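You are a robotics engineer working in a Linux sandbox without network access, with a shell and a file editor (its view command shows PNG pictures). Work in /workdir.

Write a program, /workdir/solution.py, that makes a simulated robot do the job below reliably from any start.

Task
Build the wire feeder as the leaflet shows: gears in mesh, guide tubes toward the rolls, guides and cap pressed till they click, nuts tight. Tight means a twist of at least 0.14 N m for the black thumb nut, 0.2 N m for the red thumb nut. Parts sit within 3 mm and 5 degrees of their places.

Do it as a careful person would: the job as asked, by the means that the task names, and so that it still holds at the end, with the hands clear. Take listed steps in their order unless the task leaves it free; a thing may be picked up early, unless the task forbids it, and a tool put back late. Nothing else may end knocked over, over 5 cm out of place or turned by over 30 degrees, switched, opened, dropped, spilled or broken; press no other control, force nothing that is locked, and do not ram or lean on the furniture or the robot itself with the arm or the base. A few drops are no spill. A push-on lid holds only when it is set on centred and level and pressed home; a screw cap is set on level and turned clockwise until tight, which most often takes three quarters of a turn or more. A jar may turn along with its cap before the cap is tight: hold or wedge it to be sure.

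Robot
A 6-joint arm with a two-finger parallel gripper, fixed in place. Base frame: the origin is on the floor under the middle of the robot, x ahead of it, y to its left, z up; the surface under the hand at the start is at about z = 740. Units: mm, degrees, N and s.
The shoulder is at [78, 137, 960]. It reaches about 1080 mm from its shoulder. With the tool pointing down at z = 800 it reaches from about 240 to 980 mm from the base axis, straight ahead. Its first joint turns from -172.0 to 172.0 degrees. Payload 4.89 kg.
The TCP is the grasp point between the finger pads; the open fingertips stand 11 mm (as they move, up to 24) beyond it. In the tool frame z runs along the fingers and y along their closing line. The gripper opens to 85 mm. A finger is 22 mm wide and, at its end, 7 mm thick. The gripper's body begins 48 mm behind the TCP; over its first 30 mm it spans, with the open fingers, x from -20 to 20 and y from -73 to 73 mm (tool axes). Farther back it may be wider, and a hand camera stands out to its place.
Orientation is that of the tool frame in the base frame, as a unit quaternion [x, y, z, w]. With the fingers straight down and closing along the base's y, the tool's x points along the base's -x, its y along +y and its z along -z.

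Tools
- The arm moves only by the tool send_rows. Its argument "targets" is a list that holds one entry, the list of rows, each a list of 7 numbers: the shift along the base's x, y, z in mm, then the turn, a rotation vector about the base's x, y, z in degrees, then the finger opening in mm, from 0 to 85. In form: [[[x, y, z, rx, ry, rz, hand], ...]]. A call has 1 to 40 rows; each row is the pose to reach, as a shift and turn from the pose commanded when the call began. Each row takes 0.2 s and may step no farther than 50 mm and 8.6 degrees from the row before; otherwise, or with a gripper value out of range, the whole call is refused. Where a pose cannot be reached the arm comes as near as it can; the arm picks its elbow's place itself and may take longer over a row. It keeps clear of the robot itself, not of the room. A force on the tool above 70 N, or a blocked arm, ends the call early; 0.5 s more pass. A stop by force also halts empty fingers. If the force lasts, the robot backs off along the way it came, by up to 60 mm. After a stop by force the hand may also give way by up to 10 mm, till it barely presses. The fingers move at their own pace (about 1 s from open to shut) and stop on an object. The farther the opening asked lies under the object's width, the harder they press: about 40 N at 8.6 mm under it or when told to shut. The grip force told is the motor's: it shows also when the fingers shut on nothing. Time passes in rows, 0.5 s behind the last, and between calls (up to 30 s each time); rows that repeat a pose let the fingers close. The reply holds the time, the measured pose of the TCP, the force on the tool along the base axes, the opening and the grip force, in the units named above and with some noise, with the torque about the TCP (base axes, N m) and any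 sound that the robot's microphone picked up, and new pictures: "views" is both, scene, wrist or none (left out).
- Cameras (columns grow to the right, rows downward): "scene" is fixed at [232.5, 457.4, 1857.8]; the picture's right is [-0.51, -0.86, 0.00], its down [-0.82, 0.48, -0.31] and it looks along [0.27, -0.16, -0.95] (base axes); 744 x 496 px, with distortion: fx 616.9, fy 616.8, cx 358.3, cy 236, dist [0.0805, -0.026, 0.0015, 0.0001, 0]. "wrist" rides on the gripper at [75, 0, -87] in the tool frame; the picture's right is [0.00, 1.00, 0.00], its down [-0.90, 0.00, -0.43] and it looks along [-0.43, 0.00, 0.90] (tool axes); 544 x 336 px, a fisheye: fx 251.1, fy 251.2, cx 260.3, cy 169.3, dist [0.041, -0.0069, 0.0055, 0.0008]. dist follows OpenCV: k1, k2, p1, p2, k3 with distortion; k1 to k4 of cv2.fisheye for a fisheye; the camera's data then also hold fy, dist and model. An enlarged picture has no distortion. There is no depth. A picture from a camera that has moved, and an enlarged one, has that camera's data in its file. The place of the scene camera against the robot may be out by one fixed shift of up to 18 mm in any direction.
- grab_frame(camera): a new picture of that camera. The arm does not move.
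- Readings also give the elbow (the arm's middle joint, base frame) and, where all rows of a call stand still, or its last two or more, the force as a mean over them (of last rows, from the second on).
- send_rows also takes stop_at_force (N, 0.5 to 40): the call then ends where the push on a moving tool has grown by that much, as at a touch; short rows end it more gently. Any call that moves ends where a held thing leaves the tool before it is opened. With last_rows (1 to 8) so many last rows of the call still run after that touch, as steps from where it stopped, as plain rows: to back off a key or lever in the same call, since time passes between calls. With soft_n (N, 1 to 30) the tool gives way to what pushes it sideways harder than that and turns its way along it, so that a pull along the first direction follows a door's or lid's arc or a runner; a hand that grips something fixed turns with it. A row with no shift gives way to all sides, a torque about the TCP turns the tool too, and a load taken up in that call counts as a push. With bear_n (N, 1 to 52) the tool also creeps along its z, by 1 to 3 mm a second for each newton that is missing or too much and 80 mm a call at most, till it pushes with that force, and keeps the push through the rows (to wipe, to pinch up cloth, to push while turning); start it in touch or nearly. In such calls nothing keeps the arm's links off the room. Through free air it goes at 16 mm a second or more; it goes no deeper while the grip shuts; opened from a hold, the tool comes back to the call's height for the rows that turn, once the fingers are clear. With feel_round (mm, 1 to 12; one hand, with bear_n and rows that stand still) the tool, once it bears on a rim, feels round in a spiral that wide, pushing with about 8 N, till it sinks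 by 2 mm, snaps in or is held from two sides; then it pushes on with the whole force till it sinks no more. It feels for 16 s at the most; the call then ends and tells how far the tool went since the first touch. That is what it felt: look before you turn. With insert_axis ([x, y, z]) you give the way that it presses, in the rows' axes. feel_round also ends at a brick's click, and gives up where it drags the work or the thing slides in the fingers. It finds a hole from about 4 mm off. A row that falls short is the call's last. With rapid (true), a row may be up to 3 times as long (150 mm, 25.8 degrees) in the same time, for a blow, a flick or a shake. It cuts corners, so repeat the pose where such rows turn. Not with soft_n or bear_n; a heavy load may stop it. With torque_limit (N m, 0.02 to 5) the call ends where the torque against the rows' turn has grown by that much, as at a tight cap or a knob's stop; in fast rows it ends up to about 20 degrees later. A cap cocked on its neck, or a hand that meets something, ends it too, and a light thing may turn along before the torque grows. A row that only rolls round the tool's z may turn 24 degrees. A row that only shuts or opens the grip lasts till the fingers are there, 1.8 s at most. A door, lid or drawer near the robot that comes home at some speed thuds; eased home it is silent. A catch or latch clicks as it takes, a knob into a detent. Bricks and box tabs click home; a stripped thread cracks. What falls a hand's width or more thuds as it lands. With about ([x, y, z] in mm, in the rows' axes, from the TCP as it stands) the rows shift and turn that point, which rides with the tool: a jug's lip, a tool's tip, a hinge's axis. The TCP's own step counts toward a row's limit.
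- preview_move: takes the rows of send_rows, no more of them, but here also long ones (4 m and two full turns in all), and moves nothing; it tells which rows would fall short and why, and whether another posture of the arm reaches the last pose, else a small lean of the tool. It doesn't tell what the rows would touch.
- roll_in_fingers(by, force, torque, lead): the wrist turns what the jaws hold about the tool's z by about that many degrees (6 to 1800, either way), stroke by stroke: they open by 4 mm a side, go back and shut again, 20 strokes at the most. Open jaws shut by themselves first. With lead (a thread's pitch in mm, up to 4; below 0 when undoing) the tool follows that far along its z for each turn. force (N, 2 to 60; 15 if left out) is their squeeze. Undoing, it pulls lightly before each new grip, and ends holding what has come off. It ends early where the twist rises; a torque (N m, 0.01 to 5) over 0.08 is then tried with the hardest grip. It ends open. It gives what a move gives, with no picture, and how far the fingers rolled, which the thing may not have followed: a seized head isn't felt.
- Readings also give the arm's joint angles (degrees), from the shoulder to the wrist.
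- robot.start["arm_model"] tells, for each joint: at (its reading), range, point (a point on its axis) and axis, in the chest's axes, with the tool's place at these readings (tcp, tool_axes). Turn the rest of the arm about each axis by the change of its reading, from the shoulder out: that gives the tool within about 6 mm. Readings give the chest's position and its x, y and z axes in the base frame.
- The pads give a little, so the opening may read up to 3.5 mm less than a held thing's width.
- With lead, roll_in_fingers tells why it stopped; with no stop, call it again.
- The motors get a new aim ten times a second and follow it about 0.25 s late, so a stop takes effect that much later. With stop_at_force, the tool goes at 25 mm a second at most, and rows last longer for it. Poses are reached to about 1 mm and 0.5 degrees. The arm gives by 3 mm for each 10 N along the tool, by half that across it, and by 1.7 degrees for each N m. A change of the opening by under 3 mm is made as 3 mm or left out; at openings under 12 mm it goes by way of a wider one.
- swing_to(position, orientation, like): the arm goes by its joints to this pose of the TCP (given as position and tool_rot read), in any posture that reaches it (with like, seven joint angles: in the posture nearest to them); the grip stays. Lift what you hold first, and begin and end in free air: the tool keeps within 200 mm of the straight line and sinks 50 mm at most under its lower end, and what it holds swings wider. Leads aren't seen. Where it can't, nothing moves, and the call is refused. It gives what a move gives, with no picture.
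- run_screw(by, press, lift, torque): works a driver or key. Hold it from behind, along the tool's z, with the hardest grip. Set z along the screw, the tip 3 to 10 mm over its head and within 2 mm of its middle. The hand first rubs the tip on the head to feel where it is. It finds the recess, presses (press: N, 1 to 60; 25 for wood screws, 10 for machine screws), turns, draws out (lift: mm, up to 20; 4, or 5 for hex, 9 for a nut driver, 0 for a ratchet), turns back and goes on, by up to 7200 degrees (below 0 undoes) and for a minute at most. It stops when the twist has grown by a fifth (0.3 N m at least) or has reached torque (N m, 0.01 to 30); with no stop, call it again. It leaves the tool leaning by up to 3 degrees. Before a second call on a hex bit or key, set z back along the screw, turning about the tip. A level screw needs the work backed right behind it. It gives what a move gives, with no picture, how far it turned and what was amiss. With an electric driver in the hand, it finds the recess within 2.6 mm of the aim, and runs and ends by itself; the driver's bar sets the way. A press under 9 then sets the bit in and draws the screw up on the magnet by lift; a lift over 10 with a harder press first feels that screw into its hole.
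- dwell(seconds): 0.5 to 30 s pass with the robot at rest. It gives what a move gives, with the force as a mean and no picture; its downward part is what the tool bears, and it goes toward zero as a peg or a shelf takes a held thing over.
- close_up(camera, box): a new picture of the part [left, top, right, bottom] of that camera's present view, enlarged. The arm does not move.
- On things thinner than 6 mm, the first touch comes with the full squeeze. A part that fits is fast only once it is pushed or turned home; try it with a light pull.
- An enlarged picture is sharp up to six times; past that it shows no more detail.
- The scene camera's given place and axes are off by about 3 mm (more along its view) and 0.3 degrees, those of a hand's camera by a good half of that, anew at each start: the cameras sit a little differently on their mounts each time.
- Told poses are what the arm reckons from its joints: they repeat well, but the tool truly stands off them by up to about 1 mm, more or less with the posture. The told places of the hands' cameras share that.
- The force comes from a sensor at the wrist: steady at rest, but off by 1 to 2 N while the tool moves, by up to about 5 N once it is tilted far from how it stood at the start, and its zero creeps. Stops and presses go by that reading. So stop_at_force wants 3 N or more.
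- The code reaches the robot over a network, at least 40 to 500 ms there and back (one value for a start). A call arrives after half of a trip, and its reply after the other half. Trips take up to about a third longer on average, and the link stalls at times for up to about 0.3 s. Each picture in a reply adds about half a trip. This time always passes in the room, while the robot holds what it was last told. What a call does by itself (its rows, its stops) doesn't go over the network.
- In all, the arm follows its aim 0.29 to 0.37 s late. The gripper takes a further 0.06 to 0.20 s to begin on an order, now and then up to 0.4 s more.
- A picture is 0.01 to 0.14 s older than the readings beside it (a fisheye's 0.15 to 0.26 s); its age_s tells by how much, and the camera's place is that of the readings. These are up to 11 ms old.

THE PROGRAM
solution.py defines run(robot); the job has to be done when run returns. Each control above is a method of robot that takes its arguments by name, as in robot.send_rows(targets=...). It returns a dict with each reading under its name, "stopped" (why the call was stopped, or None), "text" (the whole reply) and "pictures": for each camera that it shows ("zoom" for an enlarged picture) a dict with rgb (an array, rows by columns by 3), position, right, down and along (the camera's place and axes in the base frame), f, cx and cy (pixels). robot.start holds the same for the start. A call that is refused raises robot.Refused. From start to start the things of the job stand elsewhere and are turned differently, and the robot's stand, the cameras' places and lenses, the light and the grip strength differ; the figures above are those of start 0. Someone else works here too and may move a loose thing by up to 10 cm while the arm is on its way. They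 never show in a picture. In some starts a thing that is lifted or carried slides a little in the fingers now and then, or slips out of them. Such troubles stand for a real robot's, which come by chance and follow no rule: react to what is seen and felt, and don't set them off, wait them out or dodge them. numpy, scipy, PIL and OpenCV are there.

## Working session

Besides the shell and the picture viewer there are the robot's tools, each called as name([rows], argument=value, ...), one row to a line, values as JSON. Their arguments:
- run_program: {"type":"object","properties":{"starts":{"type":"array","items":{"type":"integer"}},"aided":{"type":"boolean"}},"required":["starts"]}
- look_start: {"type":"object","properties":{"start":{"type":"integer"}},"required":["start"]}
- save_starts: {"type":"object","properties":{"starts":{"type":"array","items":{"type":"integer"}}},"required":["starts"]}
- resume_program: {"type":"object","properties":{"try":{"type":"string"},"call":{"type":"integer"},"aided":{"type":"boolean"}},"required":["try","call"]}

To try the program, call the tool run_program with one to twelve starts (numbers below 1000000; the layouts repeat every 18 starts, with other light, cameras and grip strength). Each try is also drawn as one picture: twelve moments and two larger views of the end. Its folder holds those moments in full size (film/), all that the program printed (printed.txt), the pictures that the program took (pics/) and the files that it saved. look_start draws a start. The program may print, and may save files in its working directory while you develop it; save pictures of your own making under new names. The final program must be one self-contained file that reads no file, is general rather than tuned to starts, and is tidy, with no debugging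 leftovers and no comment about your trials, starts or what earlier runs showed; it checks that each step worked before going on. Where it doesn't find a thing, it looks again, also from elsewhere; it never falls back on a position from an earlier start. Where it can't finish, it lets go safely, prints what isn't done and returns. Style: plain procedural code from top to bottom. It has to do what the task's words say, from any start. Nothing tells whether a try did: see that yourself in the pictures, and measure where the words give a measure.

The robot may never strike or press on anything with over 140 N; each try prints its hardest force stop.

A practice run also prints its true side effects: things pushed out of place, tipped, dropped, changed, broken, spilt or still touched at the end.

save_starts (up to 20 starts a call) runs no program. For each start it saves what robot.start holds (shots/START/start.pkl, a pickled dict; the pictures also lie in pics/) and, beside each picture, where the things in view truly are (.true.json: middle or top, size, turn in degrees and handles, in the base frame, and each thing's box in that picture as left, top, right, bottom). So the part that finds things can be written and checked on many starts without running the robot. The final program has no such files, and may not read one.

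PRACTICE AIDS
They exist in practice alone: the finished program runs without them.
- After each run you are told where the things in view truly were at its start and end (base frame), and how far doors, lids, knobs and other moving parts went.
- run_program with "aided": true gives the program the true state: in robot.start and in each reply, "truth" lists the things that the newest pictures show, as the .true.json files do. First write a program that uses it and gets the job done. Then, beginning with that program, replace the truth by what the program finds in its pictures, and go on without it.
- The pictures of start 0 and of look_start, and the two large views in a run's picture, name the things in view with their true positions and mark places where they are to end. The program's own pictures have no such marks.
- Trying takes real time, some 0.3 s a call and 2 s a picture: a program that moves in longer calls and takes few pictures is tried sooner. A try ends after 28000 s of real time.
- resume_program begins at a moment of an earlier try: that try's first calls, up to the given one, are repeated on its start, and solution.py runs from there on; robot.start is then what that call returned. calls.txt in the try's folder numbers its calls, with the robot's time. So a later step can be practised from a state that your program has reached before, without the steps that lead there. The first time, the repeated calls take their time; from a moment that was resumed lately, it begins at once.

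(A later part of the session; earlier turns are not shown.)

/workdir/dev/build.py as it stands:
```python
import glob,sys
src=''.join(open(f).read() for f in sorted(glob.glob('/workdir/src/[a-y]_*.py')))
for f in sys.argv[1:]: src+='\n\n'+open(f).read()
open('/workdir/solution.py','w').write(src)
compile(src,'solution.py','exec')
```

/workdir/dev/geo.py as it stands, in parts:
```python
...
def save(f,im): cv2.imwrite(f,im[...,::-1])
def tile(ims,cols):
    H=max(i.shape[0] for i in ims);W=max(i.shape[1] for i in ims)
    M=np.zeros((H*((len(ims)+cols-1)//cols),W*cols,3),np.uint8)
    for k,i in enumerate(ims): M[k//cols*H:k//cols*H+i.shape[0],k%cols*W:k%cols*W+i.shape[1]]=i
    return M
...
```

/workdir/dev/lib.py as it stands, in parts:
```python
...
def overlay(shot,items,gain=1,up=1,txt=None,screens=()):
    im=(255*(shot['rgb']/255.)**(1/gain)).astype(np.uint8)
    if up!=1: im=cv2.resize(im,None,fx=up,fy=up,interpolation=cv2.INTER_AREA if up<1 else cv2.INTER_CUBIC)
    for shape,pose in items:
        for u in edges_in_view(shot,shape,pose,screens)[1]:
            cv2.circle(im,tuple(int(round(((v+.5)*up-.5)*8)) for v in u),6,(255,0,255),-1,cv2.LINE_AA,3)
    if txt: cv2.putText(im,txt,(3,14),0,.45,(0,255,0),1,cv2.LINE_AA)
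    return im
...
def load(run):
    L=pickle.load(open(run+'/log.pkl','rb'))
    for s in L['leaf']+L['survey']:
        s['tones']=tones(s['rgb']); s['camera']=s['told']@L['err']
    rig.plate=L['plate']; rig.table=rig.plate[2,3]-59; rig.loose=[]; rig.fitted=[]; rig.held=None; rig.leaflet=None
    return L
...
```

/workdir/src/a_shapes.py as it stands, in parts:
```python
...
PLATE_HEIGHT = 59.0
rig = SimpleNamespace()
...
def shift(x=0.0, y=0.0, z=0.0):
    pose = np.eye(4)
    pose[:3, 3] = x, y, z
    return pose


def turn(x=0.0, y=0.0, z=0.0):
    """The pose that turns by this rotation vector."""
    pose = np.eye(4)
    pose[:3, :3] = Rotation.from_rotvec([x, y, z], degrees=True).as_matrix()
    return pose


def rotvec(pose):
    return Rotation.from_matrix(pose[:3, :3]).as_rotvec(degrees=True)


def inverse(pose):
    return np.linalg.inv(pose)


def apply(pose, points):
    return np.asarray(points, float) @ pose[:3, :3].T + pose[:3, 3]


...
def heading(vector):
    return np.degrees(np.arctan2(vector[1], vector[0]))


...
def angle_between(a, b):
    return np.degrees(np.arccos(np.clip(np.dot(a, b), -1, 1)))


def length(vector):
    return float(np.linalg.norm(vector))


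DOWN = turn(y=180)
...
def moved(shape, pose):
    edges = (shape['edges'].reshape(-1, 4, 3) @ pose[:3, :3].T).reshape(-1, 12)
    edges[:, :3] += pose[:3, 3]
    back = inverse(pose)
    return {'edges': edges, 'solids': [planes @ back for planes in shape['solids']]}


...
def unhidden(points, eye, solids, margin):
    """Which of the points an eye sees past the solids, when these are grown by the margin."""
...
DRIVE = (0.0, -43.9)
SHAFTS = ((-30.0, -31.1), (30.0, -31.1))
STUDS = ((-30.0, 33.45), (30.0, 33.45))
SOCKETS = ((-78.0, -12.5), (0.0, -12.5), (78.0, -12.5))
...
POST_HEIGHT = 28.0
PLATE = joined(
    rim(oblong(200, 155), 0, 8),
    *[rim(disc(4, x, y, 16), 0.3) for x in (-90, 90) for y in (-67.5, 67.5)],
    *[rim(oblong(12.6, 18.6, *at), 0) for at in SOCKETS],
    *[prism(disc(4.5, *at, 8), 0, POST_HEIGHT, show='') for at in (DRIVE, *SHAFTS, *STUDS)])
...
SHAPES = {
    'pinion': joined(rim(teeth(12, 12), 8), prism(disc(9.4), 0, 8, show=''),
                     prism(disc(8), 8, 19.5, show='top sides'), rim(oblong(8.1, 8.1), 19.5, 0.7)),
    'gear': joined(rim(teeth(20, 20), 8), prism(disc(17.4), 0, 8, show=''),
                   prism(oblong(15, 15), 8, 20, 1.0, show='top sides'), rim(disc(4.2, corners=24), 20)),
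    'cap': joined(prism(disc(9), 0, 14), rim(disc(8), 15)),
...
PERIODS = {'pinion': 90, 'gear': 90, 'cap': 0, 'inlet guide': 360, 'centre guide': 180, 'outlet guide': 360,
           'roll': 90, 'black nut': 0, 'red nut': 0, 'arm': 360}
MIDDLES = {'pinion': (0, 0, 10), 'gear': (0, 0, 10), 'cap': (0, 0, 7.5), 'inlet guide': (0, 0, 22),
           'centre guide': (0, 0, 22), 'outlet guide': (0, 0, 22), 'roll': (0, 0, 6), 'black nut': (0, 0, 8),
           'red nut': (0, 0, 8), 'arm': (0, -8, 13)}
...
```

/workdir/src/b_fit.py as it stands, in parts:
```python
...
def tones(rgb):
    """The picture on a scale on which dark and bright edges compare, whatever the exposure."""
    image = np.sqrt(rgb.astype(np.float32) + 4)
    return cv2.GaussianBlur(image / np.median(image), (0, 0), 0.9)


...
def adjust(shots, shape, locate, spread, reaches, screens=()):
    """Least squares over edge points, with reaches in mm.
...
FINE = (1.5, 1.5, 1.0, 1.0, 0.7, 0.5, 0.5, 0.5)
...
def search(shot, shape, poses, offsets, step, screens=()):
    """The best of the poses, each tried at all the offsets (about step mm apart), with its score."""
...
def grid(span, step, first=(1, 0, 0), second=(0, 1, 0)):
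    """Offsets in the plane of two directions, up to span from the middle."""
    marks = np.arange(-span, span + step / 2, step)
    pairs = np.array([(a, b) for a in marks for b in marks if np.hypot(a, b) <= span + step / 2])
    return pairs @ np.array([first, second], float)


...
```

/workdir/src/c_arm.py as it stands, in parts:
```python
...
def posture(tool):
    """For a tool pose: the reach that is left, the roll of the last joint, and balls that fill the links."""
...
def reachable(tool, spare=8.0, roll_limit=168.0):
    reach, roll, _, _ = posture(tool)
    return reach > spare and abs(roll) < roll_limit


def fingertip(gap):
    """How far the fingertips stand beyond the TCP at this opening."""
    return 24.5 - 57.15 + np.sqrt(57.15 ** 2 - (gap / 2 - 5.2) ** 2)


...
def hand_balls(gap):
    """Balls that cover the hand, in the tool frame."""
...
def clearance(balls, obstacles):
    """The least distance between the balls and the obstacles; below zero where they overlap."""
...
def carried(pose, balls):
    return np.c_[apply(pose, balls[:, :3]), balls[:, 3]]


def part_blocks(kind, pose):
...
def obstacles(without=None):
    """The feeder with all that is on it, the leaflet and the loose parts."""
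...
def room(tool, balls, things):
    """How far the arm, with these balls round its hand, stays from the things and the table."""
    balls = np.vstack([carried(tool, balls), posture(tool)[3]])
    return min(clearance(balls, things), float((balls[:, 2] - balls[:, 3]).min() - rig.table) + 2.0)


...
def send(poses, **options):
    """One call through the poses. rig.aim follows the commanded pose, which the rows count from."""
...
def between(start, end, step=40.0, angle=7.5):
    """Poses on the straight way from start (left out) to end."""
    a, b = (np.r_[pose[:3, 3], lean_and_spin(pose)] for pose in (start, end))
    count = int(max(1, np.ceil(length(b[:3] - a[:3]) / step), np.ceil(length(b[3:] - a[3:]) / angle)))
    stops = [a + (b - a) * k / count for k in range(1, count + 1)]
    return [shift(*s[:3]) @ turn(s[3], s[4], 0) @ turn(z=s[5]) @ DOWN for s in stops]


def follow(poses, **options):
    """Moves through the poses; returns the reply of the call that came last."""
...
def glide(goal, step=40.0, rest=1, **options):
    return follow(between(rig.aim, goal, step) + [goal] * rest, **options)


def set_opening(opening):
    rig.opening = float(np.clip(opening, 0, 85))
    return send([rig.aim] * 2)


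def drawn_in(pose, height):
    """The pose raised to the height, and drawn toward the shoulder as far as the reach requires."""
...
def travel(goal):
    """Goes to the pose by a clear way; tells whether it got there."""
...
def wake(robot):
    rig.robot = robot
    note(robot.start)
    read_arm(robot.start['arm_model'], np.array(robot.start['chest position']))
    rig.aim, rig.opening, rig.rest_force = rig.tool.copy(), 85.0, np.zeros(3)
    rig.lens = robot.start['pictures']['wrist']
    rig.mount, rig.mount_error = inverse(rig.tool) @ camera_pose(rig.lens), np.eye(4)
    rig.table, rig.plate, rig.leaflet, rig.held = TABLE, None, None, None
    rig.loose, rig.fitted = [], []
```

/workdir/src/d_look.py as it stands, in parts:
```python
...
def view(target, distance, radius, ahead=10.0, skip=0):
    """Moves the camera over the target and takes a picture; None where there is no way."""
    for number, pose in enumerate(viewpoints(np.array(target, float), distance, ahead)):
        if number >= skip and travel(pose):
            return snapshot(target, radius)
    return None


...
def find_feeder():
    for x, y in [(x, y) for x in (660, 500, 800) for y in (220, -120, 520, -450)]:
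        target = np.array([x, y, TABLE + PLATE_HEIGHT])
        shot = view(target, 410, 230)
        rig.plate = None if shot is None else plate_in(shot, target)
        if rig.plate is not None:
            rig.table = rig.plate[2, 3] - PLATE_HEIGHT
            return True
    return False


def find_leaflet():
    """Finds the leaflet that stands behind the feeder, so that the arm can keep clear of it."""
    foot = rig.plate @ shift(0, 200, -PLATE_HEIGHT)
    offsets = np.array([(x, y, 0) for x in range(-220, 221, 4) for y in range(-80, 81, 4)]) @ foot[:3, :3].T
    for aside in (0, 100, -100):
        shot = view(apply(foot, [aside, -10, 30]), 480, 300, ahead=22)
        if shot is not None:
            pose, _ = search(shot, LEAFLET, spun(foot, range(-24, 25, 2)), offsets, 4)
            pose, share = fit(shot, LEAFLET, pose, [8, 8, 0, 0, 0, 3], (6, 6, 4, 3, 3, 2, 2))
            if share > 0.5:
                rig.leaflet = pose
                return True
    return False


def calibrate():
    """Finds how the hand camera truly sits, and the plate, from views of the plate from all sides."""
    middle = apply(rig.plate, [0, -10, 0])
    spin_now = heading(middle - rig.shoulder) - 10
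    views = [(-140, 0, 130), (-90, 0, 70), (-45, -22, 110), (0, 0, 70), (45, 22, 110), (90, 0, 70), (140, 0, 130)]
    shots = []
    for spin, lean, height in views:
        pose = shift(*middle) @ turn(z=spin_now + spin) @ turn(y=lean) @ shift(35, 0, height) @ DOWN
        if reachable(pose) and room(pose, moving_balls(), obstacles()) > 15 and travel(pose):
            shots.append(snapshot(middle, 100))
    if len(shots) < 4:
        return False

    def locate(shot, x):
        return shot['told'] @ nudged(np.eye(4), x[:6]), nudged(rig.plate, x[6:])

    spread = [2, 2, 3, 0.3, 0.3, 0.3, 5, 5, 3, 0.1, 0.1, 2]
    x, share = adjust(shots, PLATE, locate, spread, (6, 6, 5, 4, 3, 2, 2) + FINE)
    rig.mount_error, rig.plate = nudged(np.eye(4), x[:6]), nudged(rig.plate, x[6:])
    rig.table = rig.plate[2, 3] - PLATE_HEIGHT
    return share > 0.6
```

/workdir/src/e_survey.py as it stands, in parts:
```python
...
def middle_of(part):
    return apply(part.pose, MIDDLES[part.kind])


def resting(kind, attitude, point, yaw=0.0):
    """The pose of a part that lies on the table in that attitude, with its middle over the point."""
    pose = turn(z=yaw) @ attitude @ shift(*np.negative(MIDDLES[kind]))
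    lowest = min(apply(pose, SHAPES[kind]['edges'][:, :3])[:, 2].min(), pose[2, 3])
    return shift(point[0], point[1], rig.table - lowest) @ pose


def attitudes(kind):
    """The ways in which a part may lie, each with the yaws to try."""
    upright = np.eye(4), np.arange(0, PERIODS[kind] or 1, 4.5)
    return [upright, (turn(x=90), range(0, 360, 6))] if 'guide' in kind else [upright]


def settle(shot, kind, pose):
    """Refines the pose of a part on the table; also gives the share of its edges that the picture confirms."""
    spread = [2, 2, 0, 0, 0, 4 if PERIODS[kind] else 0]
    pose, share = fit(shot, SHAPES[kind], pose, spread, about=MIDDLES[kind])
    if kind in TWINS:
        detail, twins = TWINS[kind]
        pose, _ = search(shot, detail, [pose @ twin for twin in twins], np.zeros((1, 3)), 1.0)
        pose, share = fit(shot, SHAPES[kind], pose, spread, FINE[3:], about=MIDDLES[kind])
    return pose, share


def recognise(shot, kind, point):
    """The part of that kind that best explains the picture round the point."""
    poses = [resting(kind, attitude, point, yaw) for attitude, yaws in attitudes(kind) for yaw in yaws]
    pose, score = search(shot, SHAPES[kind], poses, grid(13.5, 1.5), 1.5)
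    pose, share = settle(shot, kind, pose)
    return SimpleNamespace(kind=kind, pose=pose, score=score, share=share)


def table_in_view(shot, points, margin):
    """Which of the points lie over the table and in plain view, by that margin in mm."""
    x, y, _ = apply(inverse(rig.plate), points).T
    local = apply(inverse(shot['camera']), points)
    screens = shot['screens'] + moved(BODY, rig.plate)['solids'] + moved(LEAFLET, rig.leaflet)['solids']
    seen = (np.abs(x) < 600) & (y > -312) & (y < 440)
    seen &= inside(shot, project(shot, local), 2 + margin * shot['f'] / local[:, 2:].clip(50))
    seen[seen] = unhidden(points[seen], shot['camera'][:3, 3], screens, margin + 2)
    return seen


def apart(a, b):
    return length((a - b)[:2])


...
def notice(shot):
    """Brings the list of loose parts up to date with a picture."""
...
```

View /workdir/pics/v.png

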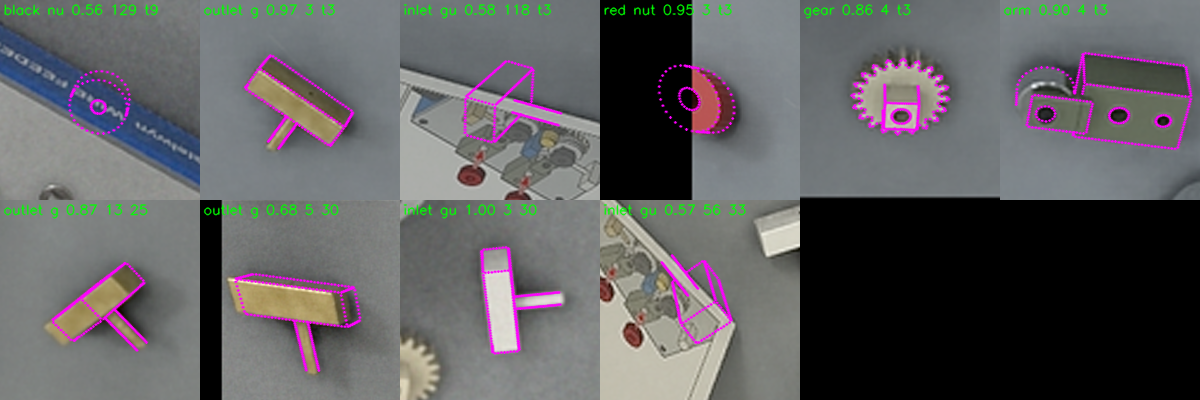

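```bash
cd /workdir && python3 - <<'E'
s=open('src/e_survey.py').read()
s=s.replace('''    seen[seen] = unhidden(points[seen], shot['camera'][:3, 3], screens, margin + 2)
''','''    eye = shot['camera'][:3, 3]
    behind = eye + (points - eye) * (rig.table + 1 - eye[2]) / (points[:, 2:] - eye[2])
    seen[seen] = unhidden(behind[seen], eye, screens, margin + 3)
''')
old=s[s.index("def attitudes"):s.index("def settle")]
s=s.replace(old,'''def attitudes(kind):
    """The ways in which a part may lie, the usual one first, each with the yaws to try."""
    upright = np.eye(4), np.arange(0, PERIODS[kind] or 1, 4.5)
    return [(turn(x=90), range(0, 360, 6)), upright] if 'guide' in kind else [upright]


''')
old=s[s.index("def recognise"):s.index("def table_in_view")]
s=s.replace(old,'''def recognise(shot, kind, point):
    """The part of that kind that best explains the picture round the point."""
    best = None
    for attitude, yaws in attitudes(kind):
        poses = [resting(kind, attitude, point, yaw) for yaw in yaws]
        pose, share = settle(shot, kind, search(shot, SHAPES[kind], poses, grid(13.5, 1.5), 1.5)[0])
        if best is None or share > best.share + 0.08:
            best = SimpleNamespace(kind=kind, pose=pose, share=share, close=shot['radius'] < 120)
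        if best.share > 0.9:
            break
    return best


''')
s+='''

def survey(wanted=None):
    """Looks over the whole table, or till a part of the wanted kind is known; from other sides each time."""
    rig.surveys += 1
    for x, y in ((0, -170), (-380, -170), (-380, 150), (0, 150), (380, 150), (380, -170)):
        shot = view(apply(rig.plate, [x, y, -50]), 400, 230, skip=(rig.surveys - 1) % 3 * 2)
        if shot is not None:
            notice(shot)
        if any(part.kind == wanted for part in rig.loose):
            return


def inspect(part, skip=0):
    """Looks closely at where the part was last seen, and lists afresh what lies there."""
    shot = view(middle_of(part), 210, 80, skip=skip)
    rig.loose = [other for other in rig.loose if other is not part]
    if shot is not None:
        notice(shot)


def look_round(point):
    """Looks over the table round the point."""
    for skip in (0, 3):
        shot = view([point[0], point[1], rig.table + 10], 330, 170, skip=skip)
        if shot is not None:
            notice(shot)


def locate(kind):
    """A loose part of that kind that a close look has just shown, or None."""
    for attempt in range(8):
        listed = [part for part in rig.loose if part.kind == kind]
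        doubtful = [part for part in rig.loose if not part.close and part.share < 0.8]
        if listed:
            point = middle_of(min(listed, key=lambda part: apart(middle_of(part), rig.tool[:3, 3]) - 500 * part.share))
            inspect(min(listed, key=lambda part: apart(middle_of(part), point)), skip=attempt % 3)
            for part in rig.loose:
                if part.kind == kind and part.close and apart(middle_of(part), point) < 25:
                    return part
            look_round(point)
        elif doubtful and attempt % 2 == 0:
            for part in doubtful:
                inspect(part)
        else:
            survey(kind)
    return None
'''
open('src/e_survey.py','w').write(s)
s=open('src/c_arm.py').read()
s=s.replace("rig.loose, rig.fitted = [], []","rig.loose, rig.fitted, rig.surveys, rig.far_shots = [], [], 0, []")
open('src/c_arm.py','w').write(s)
s=open('src/d_look.py').read()
s=s.replace("""            rig.table = rig.plate[2, 3] - PLATE_HEIGHT
            return True
    return False


def find_leaflet""","""            rig.table = rig.plate[2, 3] - PLATE_HEIGHT
            rig.far_shots.append(shot)
            return True
    return False


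def find_leaflet""")
s=s.replace("""                rig.leaflet = pose
""","""                rig.leaflet = pose
                rig.far_shots.append(shot)
""")
s=s.replace("adjust(shots, PLATE, locate","adjust(shots + rig.far_shots, PLATE, locate")
open('src/d_look.py','w').write(s)
E
cat > src/f_grip.py <<'E'


# ---------------------------------------------------------------- taking hold

def pinches(point, angles, width, attitude=np.eye(4), leans=(0,)):
    """Holds round a point of a part, at which the fingertips end: the tool's pose in the part's frame, and the width."""
    holds = []
    for angle in angles:
        for lean in leans:
            aside = 6.5 * np.clip(lean / 30, -1, 1)
            rise = (11 - abs(aside)) * abs(np.sin(np.radians(lean)))
            tips = shift(*point) @ attitude @ shift(z=rise) @ turn(z=angle) @ turn(y=lean) @ shift(x=-aside)
            holds.append(SimpleNamespace(tool=tips @ DOWN @ shift(z=-fingertip(width)), width=width, lean=abs(lean)))
    return holds


ALL_ROUND = range(0, 360, 15)
CROSSWISE = (90, 270)
LEANS = (0, 15, -15, 30, -30, 45, -45)


def fitting_holds(kind, leans=(0,)):
    """The holds with which a part can be put in its seat."""
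    if 'guide' in kind:
        return pinches((0, 0, 30), CROSSWISE, 12, leans=leans)
    point, angles, width = {'pinion': ((0, 0, 10), ALL_ROUND, 16), 'gear': ((0, 0, 10), range(0, 360, 90), 15),
                            'cap': ((0, 0, 3), ALL_ROUND, 18), 'roll': ((0, 0, 2), ALL_ROUND, 37),
                            'arm': ((0, 2, 6), CROSSWISE, 30)}.get(kind, ((0, 0, 6), ALL_ROUND, 26))
    return pinches(point, angles, width, leans=leans)


def carrying_holds(kind):
    """All holds with which a part can be lifted."""
    holds = fitting_holds(kind, LEANS)
    if kind == 'gear':
        holds += pinches((0, 0, 1.5), ALL_ROUND, 44, leans=LEANS)
    if kind == 'arm':
        holds += pinches((0, -8.3, 6), (0, 180), 75.5, leans=LEANS)
    if 'guide' in kind:
        for side in (-1, 1):
            holds += pinches((0, side, 31), CROSSWISE, 12, turn(x=-45 * side))
            holds += pinches((0, -7 * side, 8), CROSSWISE, 12, turn(x=-90 * side), LEANS)
            holds += pinches((0, -7 * side, 22), (0, 180), 44, turn(x=-90 * side), LEANS)
    return holds


def wide(hold):
    """The opening with which the fingers come to a hold and leave it."""
    return min(hold.width + 9, 85)


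def backed(tool, distance):
    return tool @ shift(z=-distance)


def room_for(hold, kind, pose, things):
    """How much room the hand has as it comes to this hold on a part, or leaves it; below zero where it cannot."""
    tool = pose @ hold.tool
    if tool[2, 2] > -0.6 or not (reachable(tool) and reachable(backed(tool, 40))):
        return -1.0
    balls = hand_balls(wide(hold))
    if clearance(carried(tool, balls), part_blocks(kind, pose)) < 0.3:
        return -1.0
    return min(room(backed(tool, distance), balls, things) for distance in (0, 12, 25, 40))


def seat_poses(seat):
    """The poses in which a part sits rightly in its seat."""
    return [rig.plate @ seat.pose @ turn(z=angle) for angle in range(0, 360, seat.period)]


def plan_fitting(kind, pose, seat, things):
    """The hold and the pose in the seat that leave most room, for a part that lies at the pose; or None."""
    best, best_score = None, -np.inf
    for hold in fitting_holds(kind):
        here = room_for(hold, kind, pose, things)
        if here < 1.5 or angle_between(pose[:3, 2], [0, 0, 1]) > 20:
            continue
        roll = posture(pose @ hold.tool)[1]
        for goal in seat_poses(seat):
            goal_roll = posture(goal @ hold.tool)[1]
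            score = min(here, 10) - 0.01 * abs(roll) - 0.02 * abs(goal_roll - roll) - 0.02 * abs(goal_roll)
            if score + 6 > best_score:
                there = room_for(hold, kind, goal, things)
                if there > 0.3 and score + min(there, 6) > best_score:
                    best, best_score = (hold, goal), score + min(there, 6)
    return best


def free_spots(near, things):
    """Clear places on the table within easy reach, the nearest first."""
    spots = [apply(rig.plate, [x, y, -PLATE_HEIGHT]) for x in range(-520, 521, 20) for y in range(-260, 121, 20)]
    spots = [spot for spot in spots if 450 < apart(spot, rig.shoulder) < 800]
    rooms = [min(clearance(np.array([[*spot, 0]]), things), 80) for spot in spots]
    order = np.argsort([apart(spot, near) - 8 * free for spot, free in zip(spots, rooms)])
    return [spots[k] for k in order]


def plan_parking(part, hold, attitude, seat, things):
    """A pose on the table in which the part can be set down with this hold and taken up well again; or None."""
    if (attitude @ hold.tool)[2, 2] > -0.6:
        return None
    roll = posture(part.pose @ hold.tool)[1]
    for spot in free_spots(middle_of(part), things)[:30:6]:
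        poses = [resting(part.kind, attitude, spot, yaw) for yaw in range(0, 360, 20)]
        poses.sort(key=lambda pose: abs(posture(pose @ hold.tool)[1] - roll) - 0.5 * posture(pose @ hold.tool)[0])
        for pose in poses:
            if room_for(hold, part.kind, pose, things) > 2:
                if attitude[2, 2] < 0.9 or plan_fitting(part.kind, pose, seat, things):
                    return pose
    return None


def plan_moving(part, seat):
    """A hold, and a better pose on the table: upright if that can be done in one go; or None."""
    things = obstacles(without=part)
    rooms = [(room_for(hold, part.kind, part.pose, things), hold) for hold in carrying_holds(part.kind)]
    rooms.sort(key=lambda pair: 0.15 * pair[1].lean - min(pair[0], 6))
    for attitude in (np.eye(4), turn(*rotvec(part.pose))):
        for hold in [hold for free, hold in rooms if free > 1.5]:
            pose = plan_parking(part, hold, attitude, seat, things)
            if pose is not None:
                return hold, pose
    return None


def holding():
    """Whether the fingers still stand on what they took."""
    return rig.held is not None and -4.5 < rig.gap - rig.held.hold.width < 3


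def lift(distance):
    return glide(drawn_in(rig.aim, rig.aim[2, 3] + distance), step=15)


def pick(part, hold):
    """Takes the part up; tells whether it is in the hand."""
    rig.opening = wide(hold)
    if not travel(backed(part.pose @ hold.tool, 40)):
        return False
    pose, share = fit(snapshot(middle_of(part), 45), SHAPES[part.kind], part.pose,
                      [2, 2, 0, 0, 0, 3 if PERIODS[part.kind] else 0], (3, 3, 2) + FINE, about=MIDDLES[part.kind])
    if share < 0.55:
        return False
    tool = pose @ hold.tool
    glide(backed(tool, 25), rest=0)
    if follow(between(rig.aim, tool, 4) + [tool], stop_at_force=6)['stopped']:
        glide(backed(tool, 40))
        return False
    grip = inverse(rig.tool) @ pose
    set_opening(0)
    rig.held = SimpleNamespace(kind=part.kind, hold=hold, grip=grip)
    if not holding():
        let_go()
        return False
    rig.loose = [other for other in rig.loose if other is not part]
    lift(25)
    return holding()


def let_go(distance=40):
    """Opens the fingers a little and draws them back."""
    set_opening(wide(rig.held.hold))
    rig.held = None
    glide(drawn_in(backed(rig.aim, distance), 0), step=15)


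def lower(goal, force=5.0, step=2.5):
    """Goes toward the goal till something touches; gives the height above the goal at which the hand stands."""
    follow(between(rig.aim, goal, step), stop_at_force=force)
    return rig.tool[2, 3] - goal[2, 3]


def set_down(pose):
    """Puts the held part down on the table."""
    held = rig.held
    tool = pose @ inverse(held.grip)
    if not travel(shift(z=20) @ tool) or not holding():
        return False
    glide(shift(z=6) @ tool, rest=0)
    lower(shift(z=-1.5) @ tool, 4.0, 1.5)
    let_go()
    rig.loose.append(SimpleNamespace(kind=held.kind, pose=pose, share=1.0, close=False))
    return True
E
cat > src/g_seat.py <<'E'


# ---------------------------------------------------------------- putting parts in their seats

MESH_YAW = 8.04


def seat_for(kind, at, height, yaw=0.0, period=15, entry=POST_HEIGHT):
    """A seat: its pose on the plate, its symmetry, and the height at which the part's foot meets it."""
    return SimpleNamespace(kind=kind, pose=shift(*at, height) @ turn(z=yaw), period=period, entry=entry)


def leaflet_steps():
    return [seat_for('pinion', DRIVE, 1.5, period=90),
            seat_for('gear', SHAFTS[0], 1.5, MESH_YAW, 18), seat_for('gear', SHAFTS[1], 1.5, -MESH_YAW, 18),
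            seat_for('cap', DRIVE, 21),
            seat_for('inlet guide', SOCKETS[0], -8, 0, 360, 0), seat_for('centre guide', SOCKETS[1], -8, 0, 180, 0),
            seat_for('outlet guide', SOCKETS[2], -8, 180, 360, 0),
            *[seat_for('roll', at, 9.5, period=90) for at in SHAFTS],
            *[seat_for('black nut', at, 21.5) for at in SHAFTS],
            *[seat_for('arm', at, 0, period=360) for at in STUDS],
            *[seat_for('red nut', at, 21.5) for at in STUDS]]


def fitted_solids(without=None):
    return [planes for part in rig.fitted if part is not without
            for planes in moved(SHAPES[part.kind], part.pose)['solids']]


def measure_grip():
    """Finds how the part truly lies in the fingers; gives the share of its edges that the picture confirms."""
    held = rig.held
    shot = snapshot(apply(rig.tool @ held.grip, MIDDLES[held.kind]), 42)
    spread = [1.5, 1.0, 0.05, 0.3, 1.5, 2 if PERIODS[held.kind] else 0]
    pose, share = fit(shot, SHAPES[held.kind], shot['tool'] @ held.grip, spread, axes=shot['tool'], about=MIDDLES[held.kind])
    held.grip = inverse(shot['tool']) @ pose
    return share


def check_seat(kind, goal):
    """The part as a picture shows it in its seat."""
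    shot = snapshot(apply(goal, MIDDLES[kind]), 50)
    spread = [0.2, 0.2, 3, 0.5, 0.5, 3 if PERIODS[kind] else 0]
    pose, share = fit(shot, SHAPES[kind], goal, spread, (3, 2) + FINE, fitted_solids(), rig.plate)
    return SimpleNamespace(kind=kind, pose=pose, share=share)


def install(seat, goal):
    held = rig.held
    above = shift(z=seat.entry - seat.pose[2, 3] + 4) @ goal
    if not travel(shift(z=8) @ above @ inverse(held.grip)) or not holding():
        return False
    measure_grip()
    glide(above @ inverse(held.grip))
    tool = goal @ inverse(held.grip)
    short = lower(shift(z=-1.5) @ tool) - 1.5
    if seat.kind == 'cap' or 'guide' in seat.kind:
        send([rig.aim] * 12, bear_n=25)
    elif short > 1.5 and 'nut' not in seat.kind:
        send([rig.aim] * 5, bear_n=12, feel_round=2)
    if 'nut' in seat.kind:
        rig.fitted.append(SimpleNamespace(kind=seat.kind, pose=goal))
        let_go()
        return True
    let_go()
    rig.fitted.append(check_seat(seat.kind, goal))
    return True


def assemble(seat):
    """Fetches a part and puts it in the seat; tells whether that worked."""
    if seat.kind == 'roll':
        gear = min(rig.fitted, key=lambda part: apart(part.pose[:3, 3], (rig.plate @ seat.pose)[:3, 3]))
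        seat.pose = shift(*seat.pose[:3, 3]) @ turn(z=heading((inverse(rig.plate) @ gear.pose)[:3, 0]))
    for _ in range(5):
        part = locate(seat.kind)
        if part is None:
            return False
        plan = plan_fitting(part.kind, part.pose, seat, obstacles(without=part))
        if plan is None:
            plan = plan_moving(part, seat)
            if plan is not None and pick(part, plan[0]):
                set_down(plan[1])
        elif pick(part, plan[0]) and install(seat, plan[1]):
            return True
        if rig.held is not None:
            return False
    return False
E
cat > dev/x_trace.py <<'E'
import pickle,time,functools
LOG=[]; DEPTH=[0]
def _r(v):
    if isinstance(v,np.ndarray):
        if v.shape==(4,4): return 'P(%s|%s)'%(' '.join('%.1f'%a for a in v[:3,3]),' '.join('%.1f'%a for a in rotvec(v)))
        return '['+' '.join('%.1f'%a for a in v.ravel()[:6])+']'
    if isinstance(v,SimpleNamespace): return '<'+' '.join('%s=%s'%(k,_r(a)) for k,a in vars(v).items() if k not in('tool','period','entry','hold'))+'>'
    if isinstance(v,(float,np.floating)): return '%.2f'%v
    if isinstance(v,dict): return 'dict'
    if isinstance(v,(list,tuple)): return '('+','.join(_r(a) for a in v[:3])+')'
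    return str(v)
def _trace(name,args=True):
    f=globals()[name]
    def g(*a,**k):
        DEPTH[0]+=1; t=time.process_time()
        try: r=f(*a,**k)
        finally: DEPTH[0]-=1
        dt=time.process_time()-t
        print('#%d t%.0f'%(CALLS[0],rig.reply['t'])+' '*DEPTH[0],name,_r(a) if args else '','->',_r(r),'cpu%.0f'%dt if dt>3 else '')
        return r
    globals()[name]=g
CALLS=[0]
class _Robot:
    def __init__(s,robot): s.r=robot; s.start=robot.start; s.Refused=robot.Refused
    def __getattr__(s,n):
        f=getattr(s.r,n)
        def g(**k):
            CALLS[0]+=1; r=f(**k)
            o={a:b for a,b in k.items() if a not in('targets',)}
            if n!='close_up' and (o or r.get('stopped') or 'sound' in r['text'].lower() or 'short' in r['text']):
                extra=[l for l in r['text'].split('\n') if l.split(':')[0] not in('t','position','tool_rot','contact_force','moment','finger_gap','grip_force','joint angles','elbow','chest position','chest axes')]
                loc=apply(inverse(rig.plate),r['position']) if rig.plate is not None else np.array(r['position'])
                print('   #%d'%CALLS[0],n,o,_r(loc),'F',r['contact_force'],'M',r['moment'],'gap',r['finger_gap'],'|',' / '.join(extra)[:400])
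            return r
        return g
_snap=snapshot
def snapshot(target,radius):
    s=_snap(target,radius); d={k:v for k,v in s.items() if k not in('tones','rgb')}
    d.update(jpg=cv2.imencode('.png',s['rgb'])[1],call=CALLS[0],fits=[],gap=rig.gap); LOG.append(d); s['log']=d
    return s
_fit=fit
def fit(shot,shape,pose,*a,**k):
    r=_fit(shot,shape,pose,*a,**k)
    if 'log' in shot: shot['log']['fits'].append(([n for n,v in SHAPES.items() if v is shape]+['other'],pose,r[0],r[1]))
    return r
_mg=measure_grip
def measure_grip():
    g=rig.held.grip.copy(); r=_mg(); m=MIDDLES[rig.held.kind]
    print('    grip change',_r(apply(rig.held.grip,m)-apply(g,m)),_r(rotvec(rig.held.grip@inverse(g))),'share %.2f'%np.max(r),'gap',rig.gap); return r
_cs=check_seat
def check_seat(kind,goal,*a,**k):
    r=_cs(kind,goal,*a,**k); print('    seat',kind,_r(inverse(goal)@r.pose),'share %.2f'%r.share); return r
for n in 'find_feeder find_leaflet calibrate survey inspect look_round locate plan_moving pick set_down lower install assemble'.split(): _trace(n,n in('locate','inspect'))
def dump(**k):
    st={a:b for a,b in vars(rig).items() if a not in('robot','reply','far_shots','lens')}
    pickle.dump(dict(log=LOG,rig=st,**k),open('log.pkl','wb'))
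E
cat > dev/x_main.py <<'E'
def run(robot):
    wake(_Robot(robot))
    try:
        if find_feeder() and find_leaflet() and calibrate():
            print(_r(rig.plate),_r(rig.mount_error))
            survey(); print([(p.kind,round(p.share,2)) for p in rig.loose])
            for seat in leaflet_steps()[:9]:
                if not assemble(seat): break
    finally: dump()
E
python3 dev/build.py dev/x_trace.py dev/x_main.py
```

```text
(no output)
```

run_program(starts=[4])

```text
start 4: the program ran to its end; ended at 468 s after 236 calls; force stops 0; side effects: none; picture: runs/011_start4/film.png
truly, at the start (base frame, mm): black pinion middle [857.0, 245.0, 750.0], turned 176.0 degrees; cream gear middle [571.0, -84.0, 750.0], turned -52.0 degrees; steel feed roll middle [672.0, -393.0, 746.0], turned -56.0 degrees; green pressure arm middle [684.0, -496.0, 753.0], turned -140.0 degrees; cream gear middle [613.0, 340.0, 750.0], turned 33.0 degrees; steel feed roll middle [783.0, -302.0, 746.0], turned -149.0 degrees; green pressure arm middle [505.0, -186.0, 753.0], turned 169.0 degrees; black thumb nut middle [697.0, -313.0, 748.0], turned 71.0 degrees; red thumb nut middle [899.0, -288.0, 748.0], turned 143.0 degrees; black thumb nut middle [836.0, -364.0, 748.0], turned -131.0 degrees; red thumb nut middle [768.0, -464.0, 748.0], turned 178.0 degrees; white inlet guide middle [789.0, 130.0, 749.0], turned 165.0 degrees; blue centre guide middle [542.0, 103.0, 749.0], turned 101.0 degrees; brass outlet guide middle [738.0, 194.0, 749.0], turned 87.0 degrees; yellow shaft cap middle [577.0, -10.0, 747.0], turned 6.0 degrees; wire feeder body middle [725.0, -108.0, 783.0], turned -90.0 degrees
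truly, at the end (base frame, mm): black pinion middle [680.0, -85.0, 810.0], turned 90.0 degrees; cream gear middle [693.0, -55.0, 810.0], turned -46.0 degrees; steel feed roll middle [672.0, -393.0, 746.0], turned -56.0 degrees; green pressure arm middle [684.0, -496.0, 753.0], turned -140.0 degrees; cream gear middle [693.0, -115.0, 810.0], turned -44.0 degrees; steel feed roll middle [783.0, -302.0, 746.0], turned -149.0 degrees; green pressure arm middle [505.0, -186.0, 753.0], turned 169.0 degrees; black thumb nut middle [697.0, -313.0, 748.0], turned 71.0 degrees; red thumb nut middle [899.0, -288.0, 748.0], turned 143.0 degrees; black thumb nut middle [836.0, -364.0, 748.0], turned -131.0 degrees; red thumb nut middle [768.0, -464.0, 748.0], turned 178.0 degrees; white inlet guide middle [712.0, -18.0, 812.0], turned -90.0 degrees; blue centre guide middle [712.0, -85.0, 812.0], turned -91.0 degrees; brass outlet guide middle [732.0, 194.0, 762.0], turned -1.0 degrees; yellow shaft cap middle [680.0, -85.0, 827.0], turned -9.0 degrees; wire feeder body middle [724.0, -108.0, 783.0], turned -90.0 degrees
much as was asked; the commanded pose now lies on the row's line, as far along as the tool got
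#171 t316   lower  -> 2.92 
   #172 send_rows {'bear_n': 25} [-0.6 -12.3 47.2] F [-5.9, 3.9, 26.6] M [0.09, -0.03, -0.04] gap 12.1 | mean force: [-5.32, 2.58, 21.71] / joints allow a turn about the tool's z of: [190.0, -150.0] / heard: snap
    seat centre guide P(-0.0 -0.1 -0.4|0.3 0.2 -0.5) share 0.89
#175 t324  install  -> True 
#175 t324 assemble  -> True 
#177 t328   inspect (<kind=outlet guide pose=P(764.4 203.4 748.7|68.1 -71.0 -71.0) share=0.72 close=True>) -> None 
#177 t328  locate (outlet guide) -> <kind=outlet guide pose=P(764.6 203.3 748.7|68.0 -71.2 -71.2) share=0.77 close=True> 
#177 t328  plan_moving  -> (<width=12 lean=0>,P(744.0 194.7 739.7|0.0 0.0 180.0)) 
   #181 send_rows {'stop_at_force': 6} [-291.0 -8.0 -32.1] F [-1.4, 1.6, 0.5] M [-0.19, -0.08, -0.12] gap 20.8 | joints allow a turn about the tool's z of: [160.0, -180.0]
#183 t338  pick  -> True 
   #186 send_rows {'stop_at_force': 4.0} [-261.5 19.5 -12.4] F [-1.6, -1.3, -3.2] M [0.29, -0.17, -0.16] gap 12.1 | joints allow a turn about the tool's z of: [100.0, -250.0]
#186 t346   lower  -> 0.24 
#188 t349  set_down  -> True 
#190 t352   inspect (<kind=outlet guide pose=P(744.0 194.7 739.7|0.0 0.0 180.0) share=1.00 close=False>) -> None 
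#194 t363   look_round  -> None cpu7
#196 t368   inspect (<kind=outlet guide pose=P(743.2 193.6 783.7|1.8 180.0 0.0) share=0.90 close=False>) -> None 
#200 t377   look_round  -> None cpu6
#202 t382   inspect (<kind=outlet guide pose=P(743.2 193.5 739.7|0.0 0.0 178.4) share=0.87 close=False>) -> None 
#206 t391   look_round  -> None cpu9
#208 t397   inspect (<kind=outlet guide pose=P(743.0 193.6 739.7|0.0 0.0 176.7) share=0.70 close=False>) -> None 
#212 t409   look_round  -> None cpu7
#214 t414   inspect (<kind=outlet guide pose=P(743.4 193.3 783.7|1.5 180.0 0.0) share=0.90 close=False>) -> None 
#218 t423   look_round  -> None cpu6
#220 t428   inspect (<kind=outlet guide pose=P(743.1 193.8 783.7|2.2 180.0 0.0) share=0.78 close=False>) -> None 
#224 t436   look_round  -> None cpu8
#226 t443   inspect (<kind=outlet guide pose=P(743.1 193.5 739.7|0.0 0.0 176.6) share=0.75 close=False>) -> None 
#230 t454   look_round  -> None cpu8
#232 t459   inspect (<kind=outlet guide pose=P(743.2 193.7 783.7|1.5 180.0 0.0) share=0.90 close=False>) -> None 
#236 t467   look_round  -> None cpu6
#236 t467  locate (outlet guide) -> None cpu65
#236 t467 assemble  -> False cpu66
```

```bash
cd /workdir && sed 's/ \/ joints allow[^/]*//; s/| joints allow[^/]*/|/' runs/011_start4/printed.txt | grep -v "inspect\|locate\| assemble" | head -90 | cut -c1-330
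cat > dev/show.py <<'E'
from lib import *
L=pickle.load(open(sys.argv[1]+'/log.pkl','rb'))
size=int(os.environ.get('SZ',300)); ims=[]
def getshot(d):
    s=dict(d); s['rgb']=cv2.imdecode(d['jpg'],1); s['tones']=tones(s['rgb']); return s
sel=[]
for a in sys.argv[2:]:
    if '-' in a: lo,hi=map(int,a.split('-')); sel+=[d for d in L['log'] if lo<=d['call']<=hi]
    else: sel+=[d for d in L['log'] if d['call']==int(a)]
for d in sel:
    s=getshot(d); fits=[f for f in d['fits'] if f[0][0]!='other']
    if d['radius']>60:
        best=[]
        for f in sorted(fits,key=lambda f:-f[3]):
            if all(length((f[2]-g[2])[:2,3])>30 for g in best): best.append(f)
        fits=best
    else: fits=fits[-1:]
    if os.environ.get('RAW'): fits=[]
    ims.append(overlay(s,[(SHAPES[f[0][0]],f[2]) for f in fits],1.3,size/s['rgb'].shape[1],'#%d '%d['call']+' '.join('%s %.2f'%(f[0][0][:7],f[3]) for f in fits)))
save('pics/v.png',tile(ims,min(len(ims),1500//size)))
E
python3 dev/show.py runs/011_start4 177-202
```

```text
#4 t7 find_feeder  -> True 
#6 t9 find_leaflet  -> True 
#21 t33 calibrate  -> True 
P(724.2 -85.4 798.7|0.1 0.0 -89.9) P(1.2 1.2 1.5|0.1 0.2 0.0)
#33 t73 survey  -> None cpu27
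[('centre guide', 0.95), ('cap', 0.8), ('gear', 0.79), ('arm', 0.68), ('gear', 0.65), ('inlet guide', 0.88), ('black nut', 0.69), ('outlet guide', 0.65), ('roll', 0.88), ('red nut', 0.83), ('roll', 0.77), ('black nut', 0.73), ('black nut', 0.94), ('red nut', 0.76), ('arm', 0.68)]
   #60 send_rows {'stop_at_force': 6} [-329.8 133.5 -25.1] F [-0.5, 0.1, -0.2] M [-0.04, -0.06, 0.03] gap 25.1 |
#62 t128  pick  -> True 
    grip change [-0.3 -0.8 0.0] [0.0 0.4 -0.2] share 0.94 gap 16.1
   #66 send_rows {'stop_at_force': 5.0} [-0.8 -43.7 35.9] F [-1.0, 0.6, 2.8] M [-0.06, -0.06, 0.01] gap 16.1 |
#66 t137   lower  -> 1.17 
    seat pinion P(-0.1 -0.1 0.1|0.2 0.0 -0.1) share 0.83
#69 t140  install  -> True 
   #75 send_rows {'stop_at_force': 6} [-2.1 -152.6 -24.4] F [-0.8, -0.2, 0.1] M [0.03, -0.1, 0.03] gap 24.8 |
#77 t153  pick  -> True 
    grip change [-0.5 -0.3 -0.0] [-0.0 0.1 0.1] share 0.77 gap 14.9
   #81 send_rows {'stop_at_force': 5.0} [-30.5 -30.8 35.4] F [0.4, 1.0, 0.7] M [-0.1, -0.13, 0.02] gap 14.9 |/ stopped in row 13: the force on the tool changed by as much as was asked; the commanded pose now lies on the row's line, as far along as the tool got
#81 t161   lower  -> 1.00 
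    seat gear P(0.0 0.3 0.5|-0.2 -0.2 -0.1) share 0.88
#84 t164  install  -> True 
   #90 send_rows {'stop_at_force': 6} [-424.8 -111.1 -25.2] F [-0.5, 0.3, 0.1] M [-0.05, -0.06, 0.02] gap 24.5 |
#92 t177  pick  -> True 
    grip change [-0.5 -0.8 -0.0] [-0.0 0.1 0.1] share 0.80 gap 14.9
   #96 send_rows {'stop_at_force': 5.0} [29.3 -30.9 35.5] F [-2.0, 0.4, 2.8] M [0.03, -0.13, 0.02] gap 14.9 |
#96 t186   lower  -> 1.21 
    seat gear P(-0.0 -0.0 0.4|-0.1 -0.1 -0.3) share 0.75
#99 t189  install  -> True 
   #105 send_rows {'stop_at_force': 6} [-74.4 -146.9 -32.1] F [-0.6, 0.2, 0.1] M [-0.05, -0.08, 0.0] gap 27.3 |
#107 t201  pick  -> True 
    grip change [0.5 0.2 -0.0] [0.0 -0.5 -0.0] share 0.86 gap 18.0
   #111 send_rows {'stop_at_force': 5.0} [0.6 -43.0 49.1] F [-0.7, 0.6, 0.7] M [-0.09, -0.12, 0.0] gap 18.0 |/ stopped in row 5: the force on the tool changed by as much as was asked; the commanded pose now lies on the row's line, as far along as the tool got
#111 t207   lower  -> 2.78 
   #112 send_rows {'bear_n': 25} [0.5 -43.0 47.7] F [-6.1, 2.3, 24.5] M [-0.02, 0.08, 0.0] gap 18.0 | mean force: [-5.58, 2.45, 21.72]/ heard: snap
    seat cap P(0.0 0.1 1.4|-0.0 -0.0 0.0) share 0.81
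#115 t214  install  -> True 
#117 t217  plan_moving  -> (<width=12 lean=0>,P(804.1 114.7 739.7|0.0 0.0 140.0)) 
   #121 send_rows {'stop_at_force': 6} [-233.9 80.6 -31.8] F [0.4, 1.6, 0.9] M [-0.06, 0.05, 0.07] gap 20.8 |
#123 t228  pick  -> True 
   #126 send_rows {'stop_at_force': 4.0} [-185.8 68.0 -13.0] F [-1.9, 0.7, -1.4] M [-0.03, -0.27, -0.17] gap 12.1 |
#126 t235   lower  -> -0.46 
#128 t238  set_down  -> True 
   #134 send_rows {'stop_at_force': 6} [-198.8 78.5 -5.2] F [-0.9, -0.4, 0.1] M [0.05, -0.12, 0.03] gap 20.8 |
#136 t251  pick  -> True 
    grip change [0.7 -0.9 -0.0] [-0.0 1.0 -0.2] share 0.89 gap 12.1
   #141 send_rows {'stop_at_force': 5.0} [-78.3 -11.4 46.6] F [-0.6, 0.5, 1.1] M [0.01, -0.19, 0.03] gap 12.1 |/ stopped in row 6: the force on the tool changed by as much as was asked; the commanded pose now lies on the row's line, as far along as the tool got
#141 t261   lower  -> 1.78 
   #142 send_rows {'bear_n': 25} [-78.6 -10.9 45.2] F [-3.5, 2.5, 24.0] M [0.19, 0.19, 0.06] gap 12.1 | mean force: [-3.51, 2.02, 21.16]/ heard: snap
    seat inlet guide P(-0.1 0.1 0.4|0.4 -0.1 0.1) share 0.68
#145 t268  install  -> True 
#147 t271  plan_moving  -> (<width=12 lean=0>,P(544.1 94.5 739.7|0.0 0.0 -20.0)) 
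   #151 send_rows {'stop_at_force': 6} [-193.2 -156.5 -32.1] F [-0.7, -0.4, -0.8] M [0.03, 0.01, -0.02] gap 20.8 |
#153 t281  pick  -> True 
   #156 send_rows {'stop_at_force': 4.0} [-197.3 -174.1 -11.0] F [-0.6, 1.5, 1.7] M [-0.11, -0.09, 0.16] gap 12.1 |/ stopped in row 5: the force on the tool changed by as much as was asked; the commanded pose now lies on the row's line, as far along as the tool got
#156 t289   lower  -> 1.36 
#158 t292  set_down  -> True 
   #165 send_rows {'stop_at_force': 6} [-181.2 -180.5 -4.3] F [-1.1, 0.1, -0.4] M [-0.04, -0.16, 0.02] gap 20.8 |
#167 t309  pick  -> True 
    grip change [0.0 -0.4 -0.0] [-0.1 0.9 -0.1] share 0.75 gap 12.1
   #171 send_rows {'stop_at_force': 5.0} [-0.4 -12.4 48.1] F [-1.0, -0.1, 1.1] M [0.03, -0.2, 0.02] gap 12.1 |/ stopped in row 6: the force on the tool changed by as much as was asked; the commanded pose now lies on the row's line, as far along as the tool got
#171 t316   lower  -> 2.92 
   #172 send_rows {'bear_n': 25} [-0.6 -12.3 47.2] F [-5.9, 3.9, 26.6] M [0.09, -0.03, -0.04] gap 12.1 | mean force: [-5.32, 2.58, 21.71]/ heard: snap
    seat centre guide P(-0.0 -0.1 -0.4|0.3 0.2 -0.5) share 0.89
#175 t324  install  -> True 
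#177 t328  plan_moving  -> (<width=12 lean=0>,P(744.0 194.7 739.7|0.0 0.0 180.0)) 
   #181 send_rows {'stop_at_force': 6} [-291.0 -8.0 -32.1] F [-1.4, 1.6, 0.5] M [-0.19, -0.08, -0.12] gap 20.8 |
#183 t338  pick  -> True 
   #186 send_rows {'stop_at_force': 4.0} [-261.5 19.5 -12.4] F [-1.6, -1.3, -3.2] M [0.29, -0.17, -0.16] gap 12.1 |
#186 t346   lower  -> 0.24 
#188 t349  set_down  -> True 
#194 t363   look_round  -> None cpu7
#200 t377   look_round  -> None cpu6
#206 t391   look_round  -> None cpu9
#212 t409   look_round  -> None cpu7
#218 t423   look_round  -> None cpu6
#224 t436   look_round  -> None cpu8
#230 t454   look_round  -> None cpu8
#236 t467   look_round  -> None cpu6
```

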